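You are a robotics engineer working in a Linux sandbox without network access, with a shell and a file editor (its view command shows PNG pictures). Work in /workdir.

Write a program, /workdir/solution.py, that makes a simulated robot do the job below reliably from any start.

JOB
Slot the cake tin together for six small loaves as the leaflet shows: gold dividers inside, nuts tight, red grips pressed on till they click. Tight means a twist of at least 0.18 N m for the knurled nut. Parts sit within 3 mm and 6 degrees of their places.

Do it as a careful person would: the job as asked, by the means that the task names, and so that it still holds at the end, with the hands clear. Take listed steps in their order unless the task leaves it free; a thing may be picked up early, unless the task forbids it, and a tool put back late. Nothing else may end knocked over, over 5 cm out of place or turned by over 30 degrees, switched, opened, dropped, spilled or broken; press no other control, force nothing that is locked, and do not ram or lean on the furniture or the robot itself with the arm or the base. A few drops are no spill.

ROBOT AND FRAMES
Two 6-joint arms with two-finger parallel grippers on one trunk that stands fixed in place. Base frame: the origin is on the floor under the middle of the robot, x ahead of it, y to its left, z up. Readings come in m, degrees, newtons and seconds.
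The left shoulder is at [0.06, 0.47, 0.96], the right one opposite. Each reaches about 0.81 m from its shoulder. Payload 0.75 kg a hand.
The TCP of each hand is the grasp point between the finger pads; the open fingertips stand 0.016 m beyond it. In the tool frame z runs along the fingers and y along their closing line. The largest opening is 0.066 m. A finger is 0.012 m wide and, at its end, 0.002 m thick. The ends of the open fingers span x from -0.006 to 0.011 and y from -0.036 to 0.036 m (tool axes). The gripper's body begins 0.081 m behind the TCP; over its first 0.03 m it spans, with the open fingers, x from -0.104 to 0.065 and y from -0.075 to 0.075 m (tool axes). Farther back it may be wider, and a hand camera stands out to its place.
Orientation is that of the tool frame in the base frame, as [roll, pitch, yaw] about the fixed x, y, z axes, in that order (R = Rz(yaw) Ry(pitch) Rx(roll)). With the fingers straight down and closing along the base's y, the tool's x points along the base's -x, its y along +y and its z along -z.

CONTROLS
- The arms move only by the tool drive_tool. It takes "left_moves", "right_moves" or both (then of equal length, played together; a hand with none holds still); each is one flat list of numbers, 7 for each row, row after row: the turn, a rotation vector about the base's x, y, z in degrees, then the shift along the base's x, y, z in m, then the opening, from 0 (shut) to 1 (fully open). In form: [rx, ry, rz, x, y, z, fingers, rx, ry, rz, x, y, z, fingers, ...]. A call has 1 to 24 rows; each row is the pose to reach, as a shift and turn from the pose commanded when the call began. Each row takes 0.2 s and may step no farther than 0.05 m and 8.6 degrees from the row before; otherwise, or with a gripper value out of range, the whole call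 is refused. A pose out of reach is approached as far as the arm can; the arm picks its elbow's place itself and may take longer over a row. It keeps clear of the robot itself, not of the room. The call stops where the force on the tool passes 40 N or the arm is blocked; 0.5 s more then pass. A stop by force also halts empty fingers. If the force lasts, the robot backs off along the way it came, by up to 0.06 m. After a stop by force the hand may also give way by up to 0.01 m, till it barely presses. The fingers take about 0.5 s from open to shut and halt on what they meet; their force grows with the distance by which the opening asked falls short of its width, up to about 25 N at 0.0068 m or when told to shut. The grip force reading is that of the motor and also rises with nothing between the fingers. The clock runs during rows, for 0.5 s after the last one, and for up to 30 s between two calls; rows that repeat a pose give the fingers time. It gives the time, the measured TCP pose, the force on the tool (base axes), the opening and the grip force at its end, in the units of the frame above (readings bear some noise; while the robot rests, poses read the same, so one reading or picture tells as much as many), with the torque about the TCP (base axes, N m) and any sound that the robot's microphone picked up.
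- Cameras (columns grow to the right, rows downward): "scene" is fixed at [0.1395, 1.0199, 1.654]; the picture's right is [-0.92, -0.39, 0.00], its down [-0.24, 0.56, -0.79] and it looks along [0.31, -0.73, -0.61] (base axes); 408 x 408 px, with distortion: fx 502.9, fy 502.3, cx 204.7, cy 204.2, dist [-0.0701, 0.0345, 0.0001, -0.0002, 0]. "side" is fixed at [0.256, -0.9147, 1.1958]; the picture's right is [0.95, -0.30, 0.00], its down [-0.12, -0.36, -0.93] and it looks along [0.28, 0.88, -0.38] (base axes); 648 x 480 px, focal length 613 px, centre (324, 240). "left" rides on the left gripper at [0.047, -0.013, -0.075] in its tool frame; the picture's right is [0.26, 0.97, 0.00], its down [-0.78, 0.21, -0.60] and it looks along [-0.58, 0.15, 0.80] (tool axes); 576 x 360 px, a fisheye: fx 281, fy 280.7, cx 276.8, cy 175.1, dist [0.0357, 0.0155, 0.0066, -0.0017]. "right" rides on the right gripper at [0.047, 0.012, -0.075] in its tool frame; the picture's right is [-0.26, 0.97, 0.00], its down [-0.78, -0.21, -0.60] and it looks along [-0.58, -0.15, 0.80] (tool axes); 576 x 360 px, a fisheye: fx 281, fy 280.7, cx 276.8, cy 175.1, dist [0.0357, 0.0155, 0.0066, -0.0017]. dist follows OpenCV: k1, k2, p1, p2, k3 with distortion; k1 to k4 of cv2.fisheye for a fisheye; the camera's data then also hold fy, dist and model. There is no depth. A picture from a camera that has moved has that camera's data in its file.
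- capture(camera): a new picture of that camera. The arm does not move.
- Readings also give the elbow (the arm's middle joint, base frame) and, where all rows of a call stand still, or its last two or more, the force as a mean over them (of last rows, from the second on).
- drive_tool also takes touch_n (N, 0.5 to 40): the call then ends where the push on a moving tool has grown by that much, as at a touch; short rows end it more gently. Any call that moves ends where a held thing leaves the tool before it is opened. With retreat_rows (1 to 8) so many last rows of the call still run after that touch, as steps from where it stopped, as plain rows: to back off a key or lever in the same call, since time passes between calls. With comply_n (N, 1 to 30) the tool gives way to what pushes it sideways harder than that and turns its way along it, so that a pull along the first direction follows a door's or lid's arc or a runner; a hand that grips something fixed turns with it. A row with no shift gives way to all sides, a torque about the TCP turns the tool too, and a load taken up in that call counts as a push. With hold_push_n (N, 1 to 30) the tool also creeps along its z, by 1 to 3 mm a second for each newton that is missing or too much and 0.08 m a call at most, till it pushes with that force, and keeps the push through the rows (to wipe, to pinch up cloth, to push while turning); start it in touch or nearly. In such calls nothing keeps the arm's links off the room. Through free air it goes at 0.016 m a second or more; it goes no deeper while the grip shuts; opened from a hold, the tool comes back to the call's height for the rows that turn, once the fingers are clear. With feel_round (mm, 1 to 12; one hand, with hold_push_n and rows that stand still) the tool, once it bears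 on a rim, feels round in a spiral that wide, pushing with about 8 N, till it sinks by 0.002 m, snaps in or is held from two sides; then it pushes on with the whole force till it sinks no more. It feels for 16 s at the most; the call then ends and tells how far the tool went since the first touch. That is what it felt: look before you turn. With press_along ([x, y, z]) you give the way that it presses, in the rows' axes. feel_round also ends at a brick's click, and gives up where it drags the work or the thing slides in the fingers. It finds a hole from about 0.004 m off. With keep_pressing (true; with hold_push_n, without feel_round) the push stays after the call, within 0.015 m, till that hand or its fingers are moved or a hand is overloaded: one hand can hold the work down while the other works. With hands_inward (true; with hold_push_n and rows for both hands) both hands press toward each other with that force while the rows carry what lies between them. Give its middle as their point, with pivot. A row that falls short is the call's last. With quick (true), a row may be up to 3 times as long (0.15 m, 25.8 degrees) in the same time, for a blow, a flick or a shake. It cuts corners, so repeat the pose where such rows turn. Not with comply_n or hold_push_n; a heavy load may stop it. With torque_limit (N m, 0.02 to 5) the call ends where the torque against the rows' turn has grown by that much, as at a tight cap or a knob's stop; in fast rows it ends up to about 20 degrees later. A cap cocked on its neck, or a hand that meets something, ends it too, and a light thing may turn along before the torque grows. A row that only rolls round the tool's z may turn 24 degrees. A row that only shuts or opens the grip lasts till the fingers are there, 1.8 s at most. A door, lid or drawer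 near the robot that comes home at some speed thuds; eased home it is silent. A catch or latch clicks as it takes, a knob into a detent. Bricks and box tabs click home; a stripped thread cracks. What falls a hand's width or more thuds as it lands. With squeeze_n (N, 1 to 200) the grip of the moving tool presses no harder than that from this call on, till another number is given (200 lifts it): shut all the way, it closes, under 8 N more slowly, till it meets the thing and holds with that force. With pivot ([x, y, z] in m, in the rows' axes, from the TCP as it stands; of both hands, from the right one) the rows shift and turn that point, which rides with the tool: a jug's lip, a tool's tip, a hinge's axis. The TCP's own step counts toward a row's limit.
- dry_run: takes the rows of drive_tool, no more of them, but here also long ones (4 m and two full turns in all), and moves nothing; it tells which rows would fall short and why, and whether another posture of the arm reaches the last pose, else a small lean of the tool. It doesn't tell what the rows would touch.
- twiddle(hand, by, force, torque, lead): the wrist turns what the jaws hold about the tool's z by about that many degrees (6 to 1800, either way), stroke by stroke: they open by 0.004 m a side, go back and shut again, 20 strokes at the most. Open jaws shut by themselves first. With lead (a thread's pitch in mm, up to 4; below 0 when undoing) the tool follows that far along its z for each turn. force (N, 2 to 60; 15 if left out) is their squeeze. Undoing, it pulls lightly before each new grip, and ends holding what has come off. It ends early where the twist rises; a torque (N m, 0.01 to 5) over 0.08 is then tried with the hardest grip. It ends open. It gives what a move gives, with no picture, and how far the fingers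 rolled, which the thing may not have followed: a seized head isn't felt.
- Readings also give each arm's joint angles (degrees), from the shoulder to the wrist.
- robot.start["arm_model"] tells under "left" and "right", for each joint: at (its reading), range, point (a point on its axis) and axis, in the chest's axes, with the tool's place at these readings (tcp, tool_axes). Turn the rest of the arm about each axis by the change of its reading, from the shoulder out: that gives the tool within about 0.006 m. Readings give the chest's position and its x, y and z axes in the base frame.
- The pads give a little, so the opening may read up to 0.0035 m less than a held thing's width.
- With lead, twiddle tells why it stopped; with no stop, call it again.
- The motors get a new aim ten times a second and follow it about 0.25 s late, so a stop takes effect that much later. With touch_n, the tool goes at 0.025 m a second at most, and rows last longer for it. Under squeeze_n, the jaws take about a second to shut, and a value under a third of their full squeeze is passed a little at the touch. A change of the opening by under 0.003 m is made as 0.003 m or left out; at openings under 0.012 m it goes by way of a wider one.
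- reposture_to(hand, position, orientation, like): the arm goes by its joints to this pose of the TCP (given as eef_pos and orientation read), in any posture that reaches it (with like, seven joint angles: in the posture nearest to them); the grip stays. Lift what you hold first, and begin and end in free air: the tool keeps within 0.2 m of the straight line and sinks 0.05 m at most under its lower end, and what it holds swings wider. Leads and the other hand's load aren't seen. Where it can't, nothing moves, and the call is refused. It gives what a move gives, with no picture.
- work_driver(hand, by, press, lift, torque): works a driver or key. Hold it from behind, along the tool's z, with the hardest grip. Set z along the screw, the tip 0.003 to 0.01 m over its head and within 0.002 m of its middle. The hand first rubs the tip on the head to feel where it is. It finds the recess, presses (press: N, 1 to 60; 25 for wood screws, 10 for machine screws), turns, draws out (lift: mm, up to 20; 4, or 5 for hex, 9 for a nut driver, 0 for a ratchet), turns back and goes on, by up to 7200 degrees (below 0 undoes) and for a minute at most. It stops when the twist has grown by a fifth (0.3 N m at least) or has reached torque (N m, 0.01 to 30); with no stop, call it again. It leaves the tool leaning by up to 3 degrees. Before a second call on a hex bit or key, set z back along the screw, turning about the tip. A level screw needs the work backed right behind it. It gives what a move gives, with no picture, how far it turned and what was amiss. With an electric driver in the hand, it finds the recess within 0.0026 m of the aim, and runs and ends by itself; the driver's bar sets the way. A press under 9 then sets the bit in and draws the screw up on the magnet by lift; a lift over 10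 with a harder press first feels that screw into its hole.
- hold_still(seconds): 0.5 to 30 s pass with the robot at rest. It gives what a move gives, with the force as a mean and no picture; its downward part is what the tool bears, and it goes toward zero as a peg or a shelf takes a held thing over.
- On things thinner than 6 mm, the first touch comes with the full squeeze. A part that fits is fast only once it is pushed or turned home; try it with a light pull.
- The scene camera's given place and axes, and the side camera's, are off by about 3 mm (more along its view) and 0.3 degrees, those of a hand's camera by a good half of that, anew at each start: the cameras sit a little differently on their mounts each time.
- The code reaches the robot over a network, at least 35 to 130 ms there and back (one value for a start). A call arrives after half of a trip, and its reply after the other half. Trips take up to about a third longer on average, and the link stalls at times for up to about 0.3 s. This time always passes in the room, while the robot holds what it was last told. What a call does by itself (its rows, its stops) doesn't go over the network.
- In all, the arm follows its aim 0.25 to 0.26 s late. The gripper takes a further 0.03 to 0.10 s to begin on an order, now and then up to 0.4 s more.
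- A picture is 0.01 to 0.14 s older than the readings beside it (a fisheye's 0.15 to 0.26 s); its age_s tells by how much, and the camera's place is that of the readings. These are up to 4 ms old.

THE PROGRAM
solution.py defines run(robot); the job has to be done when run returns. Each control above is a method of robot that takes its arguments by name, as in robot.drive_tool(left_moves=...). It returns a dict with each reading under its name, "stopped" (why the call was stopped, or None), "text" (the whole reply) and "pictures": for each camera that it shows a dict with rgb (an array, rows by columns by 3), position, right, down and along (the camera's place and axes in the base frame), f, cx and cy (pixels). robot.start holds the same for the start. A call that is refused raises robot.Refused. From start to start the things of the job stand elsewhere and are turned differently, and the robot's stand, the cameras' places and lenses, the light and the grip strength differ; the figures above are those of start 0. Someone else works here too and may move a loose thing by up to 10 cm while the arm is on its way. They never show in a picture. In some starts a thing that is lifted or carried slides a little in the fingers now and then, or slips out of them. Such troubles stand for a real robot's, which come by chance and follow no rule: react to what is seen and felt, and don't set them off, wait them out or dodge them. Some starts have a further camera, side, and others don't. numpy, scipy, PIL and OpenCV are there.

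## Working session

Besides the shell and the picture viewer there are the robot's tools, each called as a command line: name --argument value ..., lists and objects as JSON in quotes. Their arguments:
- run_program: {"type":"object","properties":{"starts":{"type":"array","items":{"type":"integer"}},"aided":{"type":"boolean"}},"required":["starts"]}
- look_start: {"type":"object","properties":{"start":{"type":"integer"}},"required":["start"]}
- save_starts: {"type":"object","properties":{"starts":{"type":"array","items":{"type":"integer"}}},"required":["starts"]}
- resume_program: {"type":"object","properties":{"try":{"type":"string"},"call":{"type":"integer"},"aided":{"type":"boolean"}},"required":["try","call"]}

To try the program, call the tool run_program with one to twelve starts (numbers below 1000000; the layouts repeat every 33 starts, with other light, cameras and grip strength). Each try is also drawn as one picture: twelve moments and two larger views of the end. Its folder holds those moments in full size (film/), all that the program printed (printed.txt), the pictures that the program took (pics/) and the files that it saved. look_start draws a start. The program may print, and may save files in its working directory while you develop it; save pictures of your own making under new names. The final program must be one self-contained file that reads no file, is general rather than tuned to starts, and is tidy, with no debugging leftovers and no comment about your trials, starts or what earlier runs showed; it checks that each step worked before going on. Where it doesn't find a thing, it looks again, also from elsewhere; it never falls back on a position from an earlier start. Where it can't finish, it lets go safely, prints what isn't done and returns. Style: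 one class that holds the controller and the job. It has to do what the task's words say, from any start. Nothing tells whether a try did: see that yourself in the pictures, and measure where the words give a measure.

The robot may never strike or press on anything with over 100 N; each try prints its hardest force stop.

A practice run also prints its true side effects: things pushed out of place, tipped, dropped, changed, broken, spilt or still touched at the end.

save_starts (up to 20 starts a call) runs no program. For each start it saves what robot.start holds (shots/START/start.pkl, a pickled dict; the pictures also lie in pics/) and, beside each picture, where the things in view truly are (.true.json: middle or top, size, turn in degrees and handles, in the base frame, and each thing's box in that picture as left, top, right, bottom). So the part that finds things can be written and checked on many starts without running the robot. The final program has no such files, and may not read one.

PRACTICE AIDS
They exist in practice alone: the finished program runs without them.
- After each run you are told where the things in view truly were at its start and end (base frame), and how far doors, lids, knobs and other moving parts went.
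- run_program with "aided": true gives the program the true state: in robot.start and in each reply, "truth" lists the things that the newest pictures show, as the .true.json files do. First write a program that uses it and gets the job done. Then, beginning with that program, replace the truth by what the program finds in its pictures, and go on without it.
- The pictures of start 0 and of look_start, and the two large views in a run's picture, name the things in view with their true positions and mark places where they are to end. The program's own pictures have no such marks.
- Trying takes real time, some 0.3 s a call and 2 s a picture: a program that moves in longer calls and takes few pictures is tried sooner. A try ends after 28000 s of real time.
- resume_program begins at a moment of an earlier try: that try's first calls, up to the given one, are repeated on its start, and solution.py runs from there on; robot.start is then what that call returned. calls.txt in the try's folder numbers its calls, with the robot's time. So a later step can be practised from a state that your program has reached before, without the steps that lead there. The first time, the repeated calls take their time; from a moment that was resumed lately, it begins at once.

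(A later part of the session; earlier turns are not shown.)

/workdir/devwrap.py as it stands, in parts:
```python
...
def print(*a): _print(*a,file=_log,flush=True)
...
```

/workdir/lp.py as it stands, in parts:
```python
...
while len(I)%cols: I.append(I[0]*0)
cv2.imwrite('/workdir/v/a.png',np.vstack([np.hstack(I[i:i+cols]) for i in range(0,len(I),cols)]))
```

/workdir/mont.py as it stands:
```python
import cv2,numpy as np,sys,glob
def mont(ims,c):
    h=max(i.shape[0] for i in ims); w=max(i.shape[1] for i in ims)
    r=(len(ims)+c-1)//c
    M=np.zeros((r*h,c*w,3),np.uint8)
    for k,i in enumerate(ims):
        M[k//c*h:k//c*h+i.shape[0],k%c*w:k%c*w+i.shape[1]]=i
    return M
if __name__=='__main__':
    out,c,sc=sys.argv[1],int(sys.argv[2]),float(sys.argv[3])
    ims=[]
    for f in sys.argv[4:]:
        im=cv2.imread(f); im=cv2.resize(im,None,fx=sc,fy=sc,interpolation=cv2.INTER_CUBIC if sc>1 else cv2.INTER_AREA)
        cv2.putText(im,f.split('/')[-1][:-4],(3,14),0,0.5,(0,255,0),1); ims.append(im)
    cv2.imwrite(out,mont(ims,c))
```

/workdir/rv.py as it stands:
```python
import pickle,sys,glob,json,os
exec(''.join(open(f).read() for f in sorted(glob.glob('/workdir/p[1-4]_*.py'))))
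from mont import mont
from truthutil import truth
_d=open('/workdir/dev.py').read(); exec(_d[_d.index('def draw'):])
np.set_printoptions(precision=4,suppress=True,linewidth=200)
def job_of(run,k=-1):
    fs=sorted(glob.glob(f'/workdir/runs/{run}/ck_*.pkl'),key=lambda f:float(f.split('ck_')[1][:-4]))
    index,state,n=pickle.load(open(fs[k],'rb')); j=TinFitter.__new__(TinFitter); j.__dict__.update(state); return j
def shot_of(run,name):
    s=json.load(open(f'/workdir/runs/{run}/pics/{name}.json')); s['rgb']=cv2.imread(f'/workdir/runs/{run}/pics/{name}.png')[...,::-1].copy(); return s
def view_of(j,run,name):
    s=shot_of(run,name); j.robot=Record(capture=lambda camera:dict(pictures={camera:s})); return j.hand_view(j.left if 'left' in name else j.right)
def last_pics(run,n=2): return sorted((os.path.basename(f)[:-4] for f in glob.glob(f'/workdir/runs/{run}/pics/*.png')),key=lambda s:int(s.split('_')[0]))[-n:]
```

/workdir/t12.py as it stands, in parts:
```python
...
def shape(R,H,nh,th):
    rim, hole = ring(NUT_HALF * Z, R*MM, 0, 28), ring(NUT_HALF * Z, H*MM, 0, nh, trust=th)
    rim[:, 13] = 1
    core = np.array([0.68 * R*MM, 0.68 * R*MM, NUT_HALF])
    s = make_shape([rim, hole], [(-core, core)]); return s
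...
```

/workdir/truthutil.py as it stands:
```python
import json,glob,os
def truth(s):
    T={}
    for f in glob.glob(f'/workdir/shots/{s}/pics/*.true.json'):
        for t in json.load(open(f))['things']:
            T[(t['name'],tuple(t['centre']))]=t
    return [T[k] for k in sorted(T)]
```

```bash
cd /workdir; cat > pk.py <<'E'
import sys,glob,os,cv2,numpy as np
# pk.py cols run:name ... -> v/a.png
cols=int(sys.argv[1]); I=[]
for a in sys.argv[2:]:
    run,name=a.split(':'); f=glob.glob(f'/workdir/runs/{run}/pics/{name}*.png')[0]
    im=cv2.imread(f); s=min(480/im.shape[1],300/im.shape[0]); im=cv2.resize(im,None,fx=s,fy=s,interpolation=cv2.INTER_AREA); c=np.zeros((300,480,3),np.uint8); c[:im.shape[0],:im.shape[1]]=im
    cv2.putText(c,run[4:]+' '+os.path.basename(f)[:-4],(4,16),0,0.55,(0,255,255),2); I.append(c)
while len(I)%cols: I.append(I[0]*0)
cv2.imwrite('/workdir/v/a.png',np.vstack([np.hstack(I[i:i+cols]) for i in range(0,len(I),cols)]))
E
cat >> rv.py <<'E'
def pic_of_call(run,n):
    "name of the picture taken by call n (captures are matched in order)"
    caps=[int(l.split()[0]) for l in open(f'/workdir/runs/{run}/calls.txt') if 'capture' in l]
    names=[p for p in last_pics(run,100000) if not p.startswith('000')]
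    return names[len(names)-len(caps)+max(i for i,c in enumerate(caps) if c<=n)]
def job_at(run,clock):
    fs=sorted(glob.glob(f'/workdir/runs/{run}/ck_*.pkl'),key=lambda f:float(f.split('ck_')[1][:-4]))
    return job_of(run,max(i for i,f in enumerate(fs) if float(f.split('ck_')[1][:-4])<=clock+1))
E
python - <<'E'
exec(open('rv.py').read())
import subprocess
L=[('043_start1',1055),('043_start1',1057),('043_start7',864),('043_start7',869),('043_start7',873),('043_start13',1250)]
A=[r+':'+pic_of_call(r,n) for r,n in L]; print(A); subprocess.run(['python','pk.py','3']+A)
E
```

```text
['043_start1:1115_left', '043_start1:1117_left', '043_start7:920_left', '043_start7:925_left', '043_start7:930_left', '043_start13:1311_left']
```

View /workdir/v/a.png

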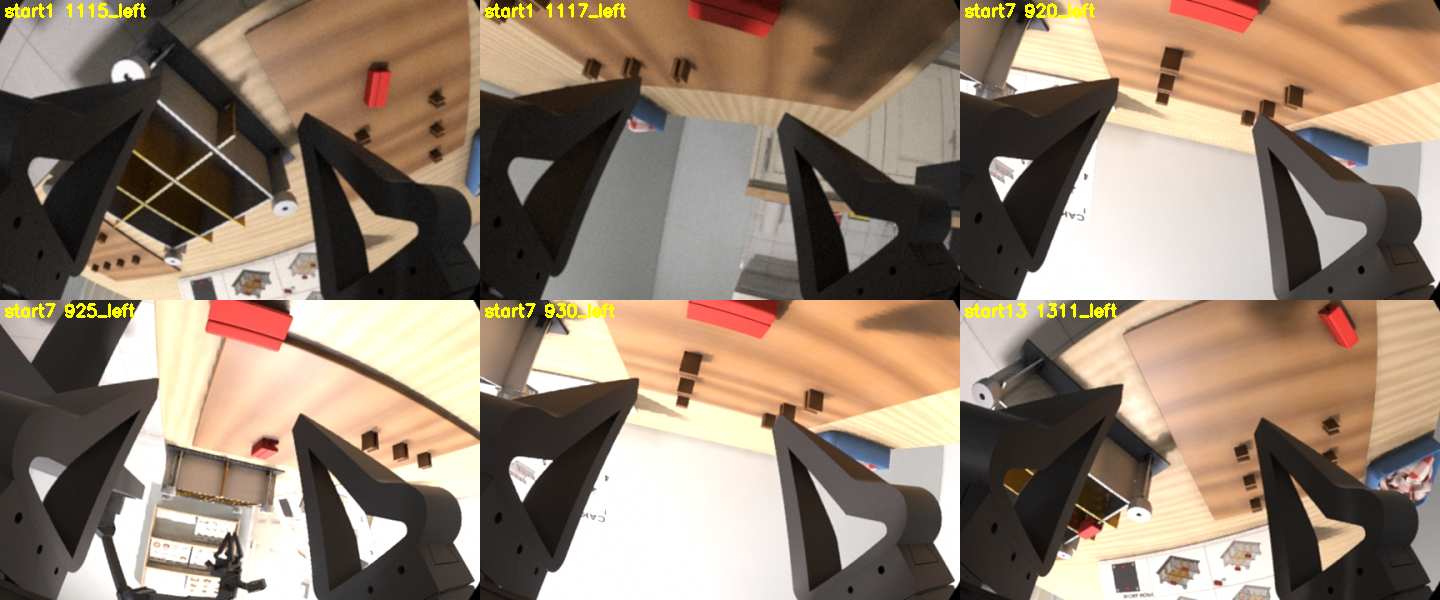

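```bash
cd /workdir; ls; wc -l p*.py
```

```text
an1.py
an2.py
an3.py
bak7
base0.py
bundle0.pkl
data.py
dev.py
devwrap.py
ed.py
exp.py
exp_fric.py
faults
fit_finger.py
kin.py
lp.py
m1.py
m2.py
mk.sh
mock.py
mont.py
o1.txt
o2.txt
p1_geo.py
p2_vis.py
p2_w_sweep.py
p3_parts.py
p3_q_loose.py
p3_r_hand.py
p3_s_arm.py
p4_a_core.py
p4_b_survey.py
p4_c_loose.py
p4_d_tin.py
p4_e_walls.py
p4_f_nuts.py
p4_g_grips.py
p4_h_job.py
p5_run.py
pics
pk.py
plot.py
replay.py
runs
rv.py
s1.py
s2.py
s3.py
s4.py
s5.py
s6.py
shots
sim.py
simall.sh
solution.py
start0
t.py
t10.py
t11.py
t12.py
t13.py
t14.py
t2.py
t3.py
t4.py
t5.py
t6.py
t7.py
t8.py
t9.py
truthutil.py
v
x1.py
x2.py
x3.py
x4.py
x5.py
xc.py
   108 p1_geo.py
   381 p2_vis.py
    67 p2_w_sweep.py
   111 p3_parts.py
   176 p3_q_loose.py
    83 p3_r_hand.py
   162 p3_s_arm.py
   419 p4_a_core.py
   168 p4_b_survey.py
   137 p4_c_loose.py
   158 p4_d_tin.py
   204 p4_e_walls.py
   166 p4_f_nuts.py
    86 p4_g_grips.py
   150 p4_h_job.py
     4 p5_run.py
     9 pk.py
    22 plot.py
  2611 total
```

```bash
cd /workdir; cat p4_c_loose.py
```

```text
    # ---- nuts and grips that lie loose

    def holds_at(self, arm, point, depth, opening, headings, leans, *unwanted):
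        """The ways of pinching a point for which the hand has reach and room, each with its cost."""
        points, holds = self.obstacles(*unwanted), []
        points = points[length(points - point) < 0.28]
        for heading, lean in product(headings, leans):
            tool = pinch(point, hand_axes(heading, lean * DEG), depth)
            tips = apply(tool, list(product((8 * MM, -2.3 * MM), (-opening / 2, opening / 2), [TIP])))
            raised = max(0, *((TABLE + BOARD_THICK + 2 * MM - tip[2]) * (self.board_edge(tip)[0] < 2 * MM) for tip in tips))
            tool = shifted(tool, raised * Z)
            strain = effort(arm, tool)
            if strain <= 1:
                fingers, body = room(tool, opening, points, TABLE + BOARD_THICK)
                if fingers > 1.5 * MM and body > 5 * MM:
                    swing = abs(wrap(heading - bearing(arm, point)))
                    cost = strain ** 2 + abs(lean) / 60 + swing / 4 + 3 * MM / fingers + 6 * MM / body + raised / (3 * MM)
                    holds.append(Record(tool=tool, lean=lean, opening=opening, raised=raised, cost=cost))
        return holds

    def part_holds(self, part, leans, by_ends=True):
        """The ways in which the left hand can take a loose nut or grip."""
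        frame = world(part)
        place = frame[:3, 3]
        if part.name == "nut":
            width, depth = 2 * NUT_RADIUS, 4 * MM
            headings = np.arange(12) * 30 * DEG if part.flat else self.board_edge(place)[1] + np.array([0, np.pi])
        else:
            width, depth = 2 * GRIP_HALF[0 if by_ends else 1], 5 * MM
            headings = yaw_of(frame) + np.array([0, np.pi]) + by_ends * np.pi / 2
        holds = self.holds_at(self.left, place, depth, width + 0.014, headings, leans, part)
        for hold in holds:
            hold.width = width
        return holds

    def look_again(self, part):
        """Looks at a loose part from where the left hand is. Returns it as now seen, or None if it has gone."""
        place = world(part)[:3, 3]
        view = self.look(self.left).views[0]
        self.loose = without(self.loose, part)
        same = [seen for seen in self.note_loose(view, place[:2] - 0.045, place[:2] + 0.045)
                if seen.name == part.name and length(world(seen)[:3, 3] - place) < 0.02]
        return same[0] if same else None

    def take(self, part, choose):
        """Takes a loose part with the hold that `choose` picks for it. Returns that hold, or None."""
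        arm, hold = self.left, choose(part)
        for attempt in range(3):
            if hold is None:
                return None
            arm.opening, planned = OPEN, hold
            self.fly([(arm, shifted(hold.tool, 0.06 * Z))])
            if attempt < 2:
                part = self.look_again(part)
                hold = part and choose(part)
            if hold and np.all(np.array(apart(hold.tool, planned.tool)) < (0.012, 20 * DEG)):
                break
        arm.opening = hold.opening
        if not self.close_on([(arm, hold.tool)], hold.width):
            self.let_go(hold.opening, arm, height=0.06)
            self.look_again(part)
            return None
        frame = inverse(arm.hand.local) @ world(part)
        self.hold(arm, part, shifted(frame, -frame[1, 3] * Y))
        part.shape = TAKEN_NUT if part.name == "nut" else part.shape
        self.rise(0.03, arm, step=0.015)
        return hold

    def free_spots(self, part):
        """Places on the small stand's board with the most room around them, and near the left arm."""
        others = [body for body in without(self.bodies + self.loose, part, self.small) if body is not self.left.held]
        points = np.vstack([apply(world(body), body.shape.points) for body in others])[:, :2]
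        spots = apply(self.small.local, [(x, y, BOARD_THICK) for x in np.linspace(-0.105, 0.105, 8)
                                         for y in np.linspace(-0.13, -0.03, 5)])
        merit = [min(length(points - spot[:2]).min(), 0.055) - 0.15 * max(length(spot - self.left.shoulder), 0.5)
                 for spot in spots]
        return spots[np.argsort(merit)[::-1][:6]]

    def puts(self, part, opening, leans):
        """The ways in which the left hand can set a nut or a grip down on a free spot."""
        height, depth = (0.011, 5 * MM) if part.name == "grip" else (NUT_HALF, 4 * MM)
        return [put for spot in self.free_spots(part) for put in self.holds_at(
            self.left, spot + height * Z, depth, opening, bearing(self.left, spot) + np.arange(-90, 91, 45) * DEG, leans, part)]

    def move_part(self, part):
        """Moves a loose part to a free spot on the board; a grip is also rolled towards standing on its slot."""
        leans = range(0, 49, 8) if part.name == "nut" else range(-36, 49, 6)

        def choose(seen):
            holds = self.part_holds(seen, leans)
            puts = self.puts(seen, holds[0].opening, leans) if holds else []
            pairs = [(hold.cost + put.cost + roll_cost(self.left, seen, put.tool @ inverse(hold.tool) @ world(seen)),
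                      hold, put) for hold in holds for put in puts]
            if not pairs:
                return None
            _, hold, hold.put = min(pairs, key=lambda pair: pair[0])
            return hold

        hold = self.take(part, choose)
        if hold is not None:
            self.set_down(self.left, hold.put.tool, hold.opening)
        return hold is not None

    def set_down(self, arm, tool, opening):
        """Sets the held nut or grip on the board, with the hand near this pose, and sees how it has come to lie."""
        part = arm.held
        low = apply(tool @ inverse(arm.hand.local) @ world(part), part.shape.points)[:, 2].min()
        tool = shifted(tool, (TABLE + BOARD_THICK + MM - low) * Z)
        self.carry(arm, shifted(tool, 0.024 * Z))
        self.lower(arm, tool)
        hang(part, self.small)
        self.let_go(opening, arm, height=0.06)
        self.fingers(OPEN, arm)
        self.look_again(part)

    def fetch(self, name, choose):
        """Takes a nut or a grip in a way that `choose` accepts, after finding or moving one where that is needed."""
        for attempt in range(12):
            if not self.parts(name) and not self.search_loose(lambda: self.parts(name)):
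                raise RuntimeError(f"can't find another {name}")
            parts = sorted(self.parts(name), key=lambda part: roll_cost(self.left, part, world(part)))
            ready = [(hold.cost, part) for part, hold in zip(parts, map(choose, parts)) if hold]
            if not ready:
                self.move_part(parts[attempt // 3 % len(parts)])
            elif hold := self.take(min(ready, key=lambda pair: pair[0])[1], choose):
                return hold
        raise RuntimeError(f"can't get hold of a {name}")

    def install(self, part, place):
        """Notes that a nut has been set on its stud, or a grip on its wall."""
        place.part, part.parent, self.loose = part, self.plate, without(self.loose, part)
        if part.name == "nut":
            part.local, deviations = shifted(place.seat, THREAD * Z), spread((0.2, 0.2, 0.7), 0)
        else:
            part.local, deviations = place.seat, spread((2, 0.5, 2), (2, 2, 1))
        self.bodies.append(self.enrol(part, deviations))
```

```bash
cd /workdir; cat p4_a_core.py
```

```text
# ----------------------------------------------------------------- the job

CLEAR_HEIGHT, CARRY_HEIGHT = 0.89, 0.935
WALL_OPENING = 0.022
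# Where to try a wall next, along and across itself, each time that it meets something on its way down.
FEELING = MM * np.array([(0, 0, 0), (0, 0, 0), (0, 1.5, 0), (0, -1.5, 0), (2, 0, 0), (-2, 0, 0)])
PAD = np.array([PAD_X, 0, 11 * MM])


def planar(shift_mm, turn_deg):
    return spread((shift_mm, shift_mm, 0), (0, 0, turn_deg))


class TinFitter:
    """Keeps track of the arms and the parts by sight, and puts the tin together."""

    def __init__(self, robot):
        self.robot, self.readings, self.clicks = robot, robot.start, 0
        self.nodes, self.doubt = [], np.zeros((0, 0))
        self.left, self.right = self.arms = [self.make_arm(side) for side in ("left", "right")]
        self.cameras = [self.enrol(make_node(camera_pose(shot), name=name), spread((3, 3, 5), 0.3))
                        for name, shot in robot.start["pictures"].items() if name not in ("left", "right")]
        self.plate = self.enrol(make_node(np.eye(4), None, PLATE, "floor plate"), planar(0, 0))
        self.small = self.make_stand("small stand", SMALL_STAND, LONG_WALL, SMALL_ROWS)
        self.large = self.make_stand("large stand", LARGE_STAND, CROSS_WALL, LARGE_ROWS)
        self.walls = self.small.walls + self.large.walls
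        self.bodies, self.loose, self.fallen, self.front, self.backdrop = [], [], [], None, np.zeros((0, 3))
        self.corners = [Record(name="nut", seat=pose((i * STUD_AT[0], j * STUD_AT[1], NUT_SEAT)), part=None, done=False)
                        for i, j in ((1, 1), (-1, 1), (-1, -1), (1, -1))]
        self.sides = [Record(name="grip", seat=grip_seat(row), part=None, done=False) for row in LONG_ROWS[::2]]

    def make_arm(self, side):
        start = self.robot.start
        arm = arm_geometry(start, side)
        arm.read = pose(start[side + "_eef_pos"], rpy_axes(start[side + "_orientation"]))
        arm.joints, arm.gap = backward(arm, arm.read), start[side + "_finger_gap"]
        arm.aim, arm.slack, arm.bias = arm.joints - lag_model(arm, arm.joints)[0], np.zeros(6), np.zeros(6)
        arm.opening, arm.held = OPEN, None
        arm.hand = self.enrol(make_node(arm.read), ARM_DOUBT)
        self.assume_errors(arm, np.zeros(len(ARM_DOUBT)))
        arm.pad = self.enrol(make_node(pose(PAD), arm.hand), spread(0, 0))
        shot = start["pictures"][side]
        arm.given = inverse(arm.read) @ camera_pose(shot)
        arm.mount = find_mount(shot, arm.gap, arm.given)
        return arm

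    def make_stand(self, name, shape, wall_shape, rows):
        stand = self.enrol(make_node(np.eye(4), None, shape, name), planar(0, 0))
        stand.walls = [self.enrol(make_node(flat(0, y, BOARD_THICK), stand, wall_shape, "wall"),
                                  spread((1, 0.3, 0.2), (0.5, 0, 0.1))) for y in rows]
        for wall in stand.walls:
            wall.stand, wall.home, wall.seat, wall.done = stand, wall.local, None, False
        return stand

    def other(self, arm):
        return self.right if arm is self.left else self.left

    # ---- what is believed, and how surely

    def enrol(self, node, deviations):
        """Gives a node its rows in the joint covariance of all that is estimated."""
        node.rows, node.link = len(self.doubt) + np.arange(len(deviations)), np.eye(6)
        self.doubt = block_diag(self.doubt, np.diag(deviations ** 2))
        self.nodes.append(node)
        return node

    def loosen(self, node, deviations, anew=False):
        if anew:
            self.doubt[node.rows] = self.doubt[:, node.rows] = 0
        self.doubt[node.rows, node.rows] += deviations ** 2

    def loosen_walls(self, deviation):
        """The walls in the tin may have slid along the pegs' rows, all together."""
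        slide = np.zeros(len(self.doubt))
        for wall in self.walls:
            if wall.parent is self.plate:
                slide[wall.rows[:3]] = deviation * wall.local[0, :3]
        self.doubt += np.outer(slide, slide)

    def assume_errors(self, arm, errors, share=1.0):
        """Starts afresh on an arm's errors, with a share of the doubt that there is about any such arm."""
        self.loosen(arm.hand, ARM_DOUBT, anew=True)
        self.doubt[np.ix_(arm.hand.rows, arm.hand.rows)] = share ** 2 * arm_doubt(arm)
        arm.errors, arm.hand.local = errors, true_pose(arm, arm.joints, errors)

    def weigh(self, views, bodies, draws=2500):
        """Fits the belief to some views, without changing it yet."""
        involved = bodies + [view.node for view in views]
        nodes = [node for node in self.nodes if any(hangs_on(other, node) for other in involved)]
        links = np.zeros((len(nodes), 6, len(self.doubt)))
        for arm in self.arms:
            arm.hand.link = error_link(arm, arm.joints, arm.errors)
        for link, node in zip(links, nodes):
            link[:, node.rows] = node.link
        links = np.vstack(links)
        sizes, ways = np.linalg.eigh(links @ self.doubt @ links.T)
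        sizes, ways = np.sqrt(sizes[sizes > 1e-10]), ways[:, sizes > 1e-10]
        before = [node.local for node in nodes]
        result = fit(views, bodies, nodes, ways * sizes, without(self.bodies + self.loose, *bodies), draws)
        for node, local in zip(nodes, before):
            node.local = local
        result.gain, result.bodies, result.views = self.doubt @ links.T @ (ways / sizes), bodies, views
        return result

    def believe(self, result):
        change = result.gain @ result.state
        self.doubt -= result.gain @ (np.eye(len(result.state)) - np.linalg.inv(result.information)) @ result.gain.T
        for node in without(self.nodes, self.left.hand, self.right.hand):
            node.local = node.local @ nudge(change[node.rows])
        for arm in self.arms:
            arm.errors = arm.errors + change[arm.hand.rows]
            arm.hand.local = true_pose(arm, arm.joints, arm.errors)

    @staticmethod
    def evidence(result, node):
        """How many edge points of a node's bodies a fit could see, and which share of them it found."""
        own = np.array([hangs_on(body, node) for body in result.bodies], bool)
        count = result.count[own].sum()
        return count, result.count[own] @ result.share[own] / (count + 1e-6)

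    def place_hand(self, arm, read):
        """Takes a new reading. What the last look told beyond the arm's fixed errors fades on the way."""
        distance, angle = apart(read, arm.read)
        kept, rows = np.exp(-distance / 0.15 - angle / 0.7), arm.hand.rows[-6:]
        self.doubt[rows] *= kept
        self.doubt[:, rows] *= kept
        self.doubt[rows, rows] += (1 - kept ** 2) * DRIFT ** 2
        arm.errors[-6:] *= kept
        arm.read, arm.joints = read, backward(arm, read)
        arm.hand.local = true_pose(arm, arm.joints, arm.errors)

    def obstacles(self, *unwanted):
        """Points on all that is known to stand on the table."""
        bodies = without(self.bodies + self.loose, *unwanted, *(arm.held for arm in self.arms))
        return np.vstack([apply(world(body), body.shape.points) for body in bodies] + [self.backdrop])

    # ---- looking

    def arm_boxes(self, *arms):
        return [solid for arm in arms for solid in arm_solids(arm, arm.joints, arm.gap, arm.hand.local)]

    def hand_view(self, arm):
        shot = self.robot.capture(camera=arm.side)["pictures"][arm.side]
        self.place_hand(arm, camera_pose(shot) @ inverse(arm.given))
        return make_view(shot, make_node(arm.mount, arm.hand), finger_mask(shot, arm.mount, arm.gap),
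                         self.arm_boxes(self.other(arm)))

    def views(self, *arms, fixed=False):
        """New pictures from these hands, and from the fixed cameras if asked."""
        time.sleep(0.25)
        views = [self.hand_view(arm) for arm in arms]
        for camera in self.cameras if fixed else []:
            shot = self.robot.capture(camera=camera.name)["pictures"][camera.name]
            views.append(make_view(shot, camera, None, self.arm_boxes(*self.arms)))
        return views

    def look(self, *arms):
        """Takes pictures and corrects the belief by all that shows where it is expected."""
        views = self.views(*arms)
        self.loosen_walls(0.2 * MM)
        for node in (self.plate, self.small, self.large):
            self.loosen(node, planar(0.4, 0.1))
        whole = self.weigh(views, self.bodies)
        for node in (self.plate, self.small, self.large):
            count, share = self.evidence(whole, node)
            if count > 25 and share < 0.52:
                doubt = self.doubt.copy()
                self.loosen(node, planar(9, 2))
                pushed = self.weigh(views, self.bodies, 6000)
                if self.evidence(pushed, node)[1] > max(0.57, share + 0.17):
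                    whole = pushed
                else:
                    self.doubt = doubt
        kept = [body for body, count, share in zip(self.bodies, whole.count, whole.share) if count < 8 or share > 0.25]
        result = self.weigh(views, kept, 4000) if 0 < len(kept) < len(self.bodies) else whole
        if kept and result.total > 0.4 and result.count.sum() > 15:
            self.believe(result)
        return whole

    def calibrate(self, arm, view):
        """Searches widely for the errors of an arm that explain its picture best."""
        best, before, chance = None, (arm.errors, arm.hand.local, self.doubt.copy()), np.random.default_rng(0)
        for errors in [arm.errors, *chance.multivariate_normal(0 * ARM_DOUBT, arm_doubt(arm), 30)]:
            self.assume_errors(arm, errors, 0.45)
            result = self.weigh([view], self.bodies, 4000)
            share = result.total * result.count.sum() / (result.count.sum() + 10)
            if best is None or share > best.share:
                best = Record(share=share, errors=errors + (result.gain @ result.state)[arm.hand.rows])
            if share > 0.66:
                break
        if best.share > 0.62 or self.front is None:
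            self.assume_errors(arm, best.errors)
        else:
            arm.errors, arm.hand.local, self.doubt = before

    # ---- moving

    def note(self, reply):
        self.readings = reply
        self.clicks += any(word in str(reply.get("heard")) for word in ("snap", "click"))
        for arm in self.arms:
            self.place_hand(arm, pose(reply[arm.side + "_eef_pos"], rpy_axes(reply[arm.side + "_orientation"])))
            arm.gap = reply[arm.side + "_finger_gap"]
        return reply

    def send(self, aims, contact=False, **options):
        """Sends rows that take the arms' commanded joints through the aims, given for each side."""
        arms = [arm for arm in self.arms if arm.side in aims]
        for arm in arms:
            start, rows = forward(arm, arm.aim)[0], []
            for aim in aims[arm.side]:
                rows += self.row(arm, start, aim)
                arm.slack = np.clip(arm.slack + (aim - arm.aim) / lag_model(arm, aim)[1], -1, 1)
                arm.aim = aim
            options[arm.side + "_moves"] = rows
        reply = self.note(self.robot.drive_tool(**options))
        if reply["stopped"]:
            self.take_weight(arms)
        elif not contact:
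            for arm in arms:
                self.learn_lag(arm)
        for arm in filter(self.has_lost, self.arms):
            raise RuntimeError(f"the {arm.held.name} has slipped out of the fingers")
        return reply

    @staticmethod
    def has_lost(arm):
        return arm.held is not None and arm.gap < arm.grasp / 2

    def take_weight(self, arms):
        """Commands arms to stay where they are. After a stop they would sag, under a command that isn't known exactly."""
        for arm in arms:
            arm.slack = np.zeros(6)
            arm.aim = self.aim_for(arm, arm.joints, arm.slack)
            tool = forward(arm, arm.aim)[0]
            angles = Rotation.from_matrix(tool[:3, :3]).as_euler("xyz", degrees=True)
            try:
                self.note(self.robot.reposture_to(hand=arm.side, position=tool[:3, 3].tolist(), orientation=angles.tolist(),
                                                  like=list(self.readings[arm.side + "_joint angles"])))
            except self.robot.Refused:
                arm.aim = arm.joints

    @staticmethod
    def row(arm, start, aim):
        tool = forward(arm, aim)[0]
        return [float(value) for value in
                (*turn_of(tool @ inverse(start)) / DEG, *(tool[:3, 3] - start[:3, 3]), arm.opening / OPEN)]

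    @staticmethod
    def aim_for(arm, joints, slack):
        """The command at which an arm comes to rest at these joint angles, having come from the side of its slack."""
        sag, play = lag_model(arm, joints)
        return joints - sag + slack * play + arm.bias

    def learn_lag(self, arm):
        miss = self.aim_for(arm, arm.joints, arm.slack) - arm.aim
        arm.bias = arm.bias - miss * np.where(np.abs(miss) > 0.5 * DEG, 0.85, 0.6)

    def drive(self, paths, contact=False, **options):
        """Takes arms along paths of joint readings, leading them by their sag and play."""
        arms = [arm for arm in self.arms if arm.side in paths]
        count = max(len(path) for path in paths.values())
        aims, rows = {}, {arm.side: [] for arm in arms}
        for arm in arms:
            path, slack, aims[arm.side] = np.array([arm.joints, *paths[arm.side]]), arm.slack, [arm.aim]
            path = np.array([np.interp(np.linspace(0, len(path) - 1, count + 1), np.arange(len(path)), joint)
                             for joint in path.T]).T
            for last, joints in zip(path, path[1:]):
                slack = np.clip(slack + (joints - last) / (0.15 * DEG), -1, 1)
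                aims[arm.side].append(self.aim_for(arm, joints, slack))
        for k in range(count):
            steps = [apart(*(forward(arm, aim)[0] for aim in aims[arm.side][k:k + 2])) for arm in arms]
            parts = int(np.max(np.divide(steps, (0.046, 8 * DEG)))) + 1
            for side, path in aims.items():
                rows[side] += list(np.linspace(path[k], path[k + 1], parts + 1)[1:])
        for first in range(0, len(rows[arms[0].side]), 24):
            reply = self.send({side: path[first:first + 24] for side, path in rows.items()}, contact, **options)
            if reply["stopped"]:
                if not contact:
                    raise RuntimeError(f"a move was stopped: {reply['stopped']}")
                break
        return reply

    @staticmethod
    def route(arm, poses, step=0.038):
        """Joint readings along straight lines through the poses."""
        path = []
        for start, goal in zip([arm.hand.local, *poses], poses):
            count = int(np.max(np.divide(apart(start, goal), (step, step * 180 * DEG)))) + 1
            path += [joints_for(arm, between(start, goal, (k + 1) / count)) for k in range(count)]
        return path

    @staticmethod
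    def air_route(arm, goal, height=CLEAR_HEIGHT):
        """Joint readings of a way that rises to a clear height, swings over by the joints and comes down."""
        start, goal = arm.hand.local, within_reach(arm, goal)
        distance, angle = apart(start, pose((*goal[:2, 3], start[2, 3]), goal))
        if distance < 0.015 and angle < 10 * DEG:
            return TinFitter.route(arm, [goal])
        up, over = (within_reach(arm, shifted(end, max(0, height - end[2, 3]) * Z)) for end in (start, goal))
        first, last = joints_for(arm, up), joints_for(arm, over)
        count = int(max(distance / 0.03, np.abs(last - first).max() / (6 * DEG))) + 1
        poses = [up] if up[2, 3] > start[2, 3] else []
        for share in np.linspace(0, 1, count + 1)[1:]:
            tool = true_pose(arm, first + share * (last - first), arm.errors)
            poses.append(within_reach(arm, shifted(tool, (up[2, 3] + share * (over - up)[2, 3] - tool[2, 3]) * Z)))
        return TinFitter.route(arm, poses + [goal] if over[2, 3] > goal[2, 3] else poses, 0.022 if arm.held else 0.042)

    def fly(self, goals, height=CLEAR_HEIGHT):
        """Takes hands through the air to their goals, given as (arm, pose). Empty ones make way first where needed."""
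        paths = {arm.side: self.air_route(arm, goal, height) for arm, goal in goals}
        tools = []
        for arm in self.arms:
            path = [arm.joints, *paths.get(arm.side, [])]
            tools.append([true_pose(arm, path[round(k)], arm.errors) for k in np.linspace(0, len(path) - 1, 16)])
        if hands_gap(*tools)[1:].min() < min(0.015, hands_gap(*tools)[0]):
            self.park(*(arm for arm in self.arms if arm.opening > 0 and (len(goals) > 1 or arm.side not in paths)))
            paths = {arm.side: self.air_route(arm, goal, height) for arm, goal in goals}
        self.drive(paths)

    def carry(self, arm, goal):
        """Takes a hand with a nut or a grip to its goal, no higher over the table than it has to be."""
        points, held = self.obstacles(), apply(inverse(arm.hand.local) @ world(arm.held), arm.held.shape.points[::3])
        for height in np.arange(0.81, CARRY_HEIGHT, 0.015):
            tools = [true_pose(arm, joints, arm.errors) for joints in self.air_route(arm, goal, height)]
            if all(min(*room(tool, arm.gap, points, TABLE + 0.02), cdist(apply(tool, held), points).min()) > 0.016
                   for tool in tools if tool[2, 3] > height - MM):
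                break
        self.fly([(arm, goal)], height)

    def go(self, goals, tolerance=None, step=0.038, rounds=6):
        """Moves hands straight to their goals, given as (arm, pose), and corrects them till within the tolerance."""
        for _ in range(rounds if tolerance else 1):
            self.drive({arm.side: self.route(arm, [goal], step) for arm, goal in goals})
            goals = [(arm, goal) for arm, goal in goals if tolerance and
                     np.any(np.array(apart(arm.hand.local, goal)) > (tolerance, 7 * tolerance))]
            if not goals:
                break

    def rise(self, height, *arms, step=0.038):
        self.go([(arm, within_reach(arm, shifted(arm.hand.local, height * Z))) for arm in arms], step=step)

    def lower(self, arm, goal, stage=12 * MM):
        """Lowers a hand in short stages, so that what it meets gets a light push only. Returns the height left."""
        while True:
            above = arm.hand.local[2, 3] - goal[2, 3]
            drop = min(stage, above + 1.5 * MM)
            self.drive({arm.side: self.route(arm, [shifted(goal, (above - drop) * Z)], 5 * MM)}, contact=True)
            left = arm.hand.local[2, 3] - goal[2, 3]
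            if left < MM or above - left < 0.3 * drop:
                return left
            if above - left > drop - 3 * MM:
                self.learn_lag(arm)

    def relax(self, *arms):
        """Takes the load off hands that have been pushing."""
        for arm in arms:
            arm.slack = np.zeros(6)
        self.drive({arm.side: [arm.joints] for arm in arms}, True)

    def fingers(self, opening, *arms, squeeze=200):
        squeezes = np.broadcast_to(squeeze, len(arms))
        for arm, own in zip(arms, np.broadcast_to(opening, len(arms))):
            arm.opening = own
        for force in np.unique(squeezes):
            self.send({arm.side: [arm.aim] * 2 for arm, own in zip(arms, squeezes) if own == force}, True,
                      squeeze_n=float(force))

    def close_on(self, goals, width, squeeze=200):
        """Brings open hands down to their goals and shuts them. True if each has met a thing of that width."""
        arms = [arm for arm, _ in goals]
        self.go([(arm, within_reach(arm, shifted(goal, 0.024 * Z))) for arm, goal in goals], 1.5 * MM)
        if any(self.lower(arm, goal) > 3.5 * MM for arm, goal in goals):
            return False
        self.go(goals, 1.2 * MM, rounds=2)
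        self.fingers(0, *arms, squeeze=squeeze)
        return all(max(0.4 * size, size - 4.5 * MM) < arm.gap < size + 2.5 * MM
                   for arm, size in zip(arms, np.broadcast_to(width, len(arms))))

    def let_go(self, opening, *arms, height=0.045):
        """Opens hands where they are and lifts them clear."""
        for arm in arms:
            arm.held = None
        self.fingers(opening, *arms)
        self.rise(height, *arms, step=0.02)

    def hold(self, arm, part, frame):
        """Notes that a hand holds a part, which has this pose in the tool's frame."""
        arm.held, arm.grasp, arm.pad.local = part, arm.gap, pose(PAD)
        part.parent, part.local = arm.pad, inverse(arm.pad.local) @ frame
        self.loosen(arm.pad, spread((1, 0.25, 1), (0.3, 1, 0.3)), anew=True)

    def park_pose(self, arm):
        return pose(arm.shoulder + (0.24, 0, 0.08), hand_axes(0))

    def park(self, *arms):
        paths = {arm.side: self.air_route(arm, self.park_pose(arm), 0.95) for arm in arms
                 if apart(arm.hand.local, self.park_pose(arm))[0] > 0.03}
        if paths:
            self.drive(paths)

    def viewpoint(self, arm, target, distance, heading=None, steep=70, avoid=None):
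        """An easy pose from which a hand's camera sees the target, clear of the other hand's poses in `avoid`."""
        heading = bearing(arm, target) if heading is None else heading
        choices = []
        for swing, down, farther in product(range(-45, 46, 15), range(30, 76, 10), (1, 1.25, 1.5)):
            axes = hand_axes(heading + swing * DEG, (70 - down) * DEG)
            eye = target - distance * farther * hand_axes(heading + swing * DEG, (90 - down) * DEG)[:, 2]
            tool = pose(eye - axes @ arm.mount[:3, 3], axes)
            if tool[2, 3] > CLEAR_HEIGHT:
                choices.append((max(effort(arm, tool), 0.6) ** 2 + abs(swing) / 60 + abs(down - steep) / 40 + farther, tool))
        points = self.obstacles()
        for _, tool in sorted(choices, key=lambda choice: choice[0]):
            tool = within_reach(arm, tool)
            if min(room(tool, OPEN, points, TABLE)) > 0.03 and (avoid is None or hands_gap(tool, avoid).min() > 0.025):
                return tool
        raise RuntimeError("no place to look from")
```

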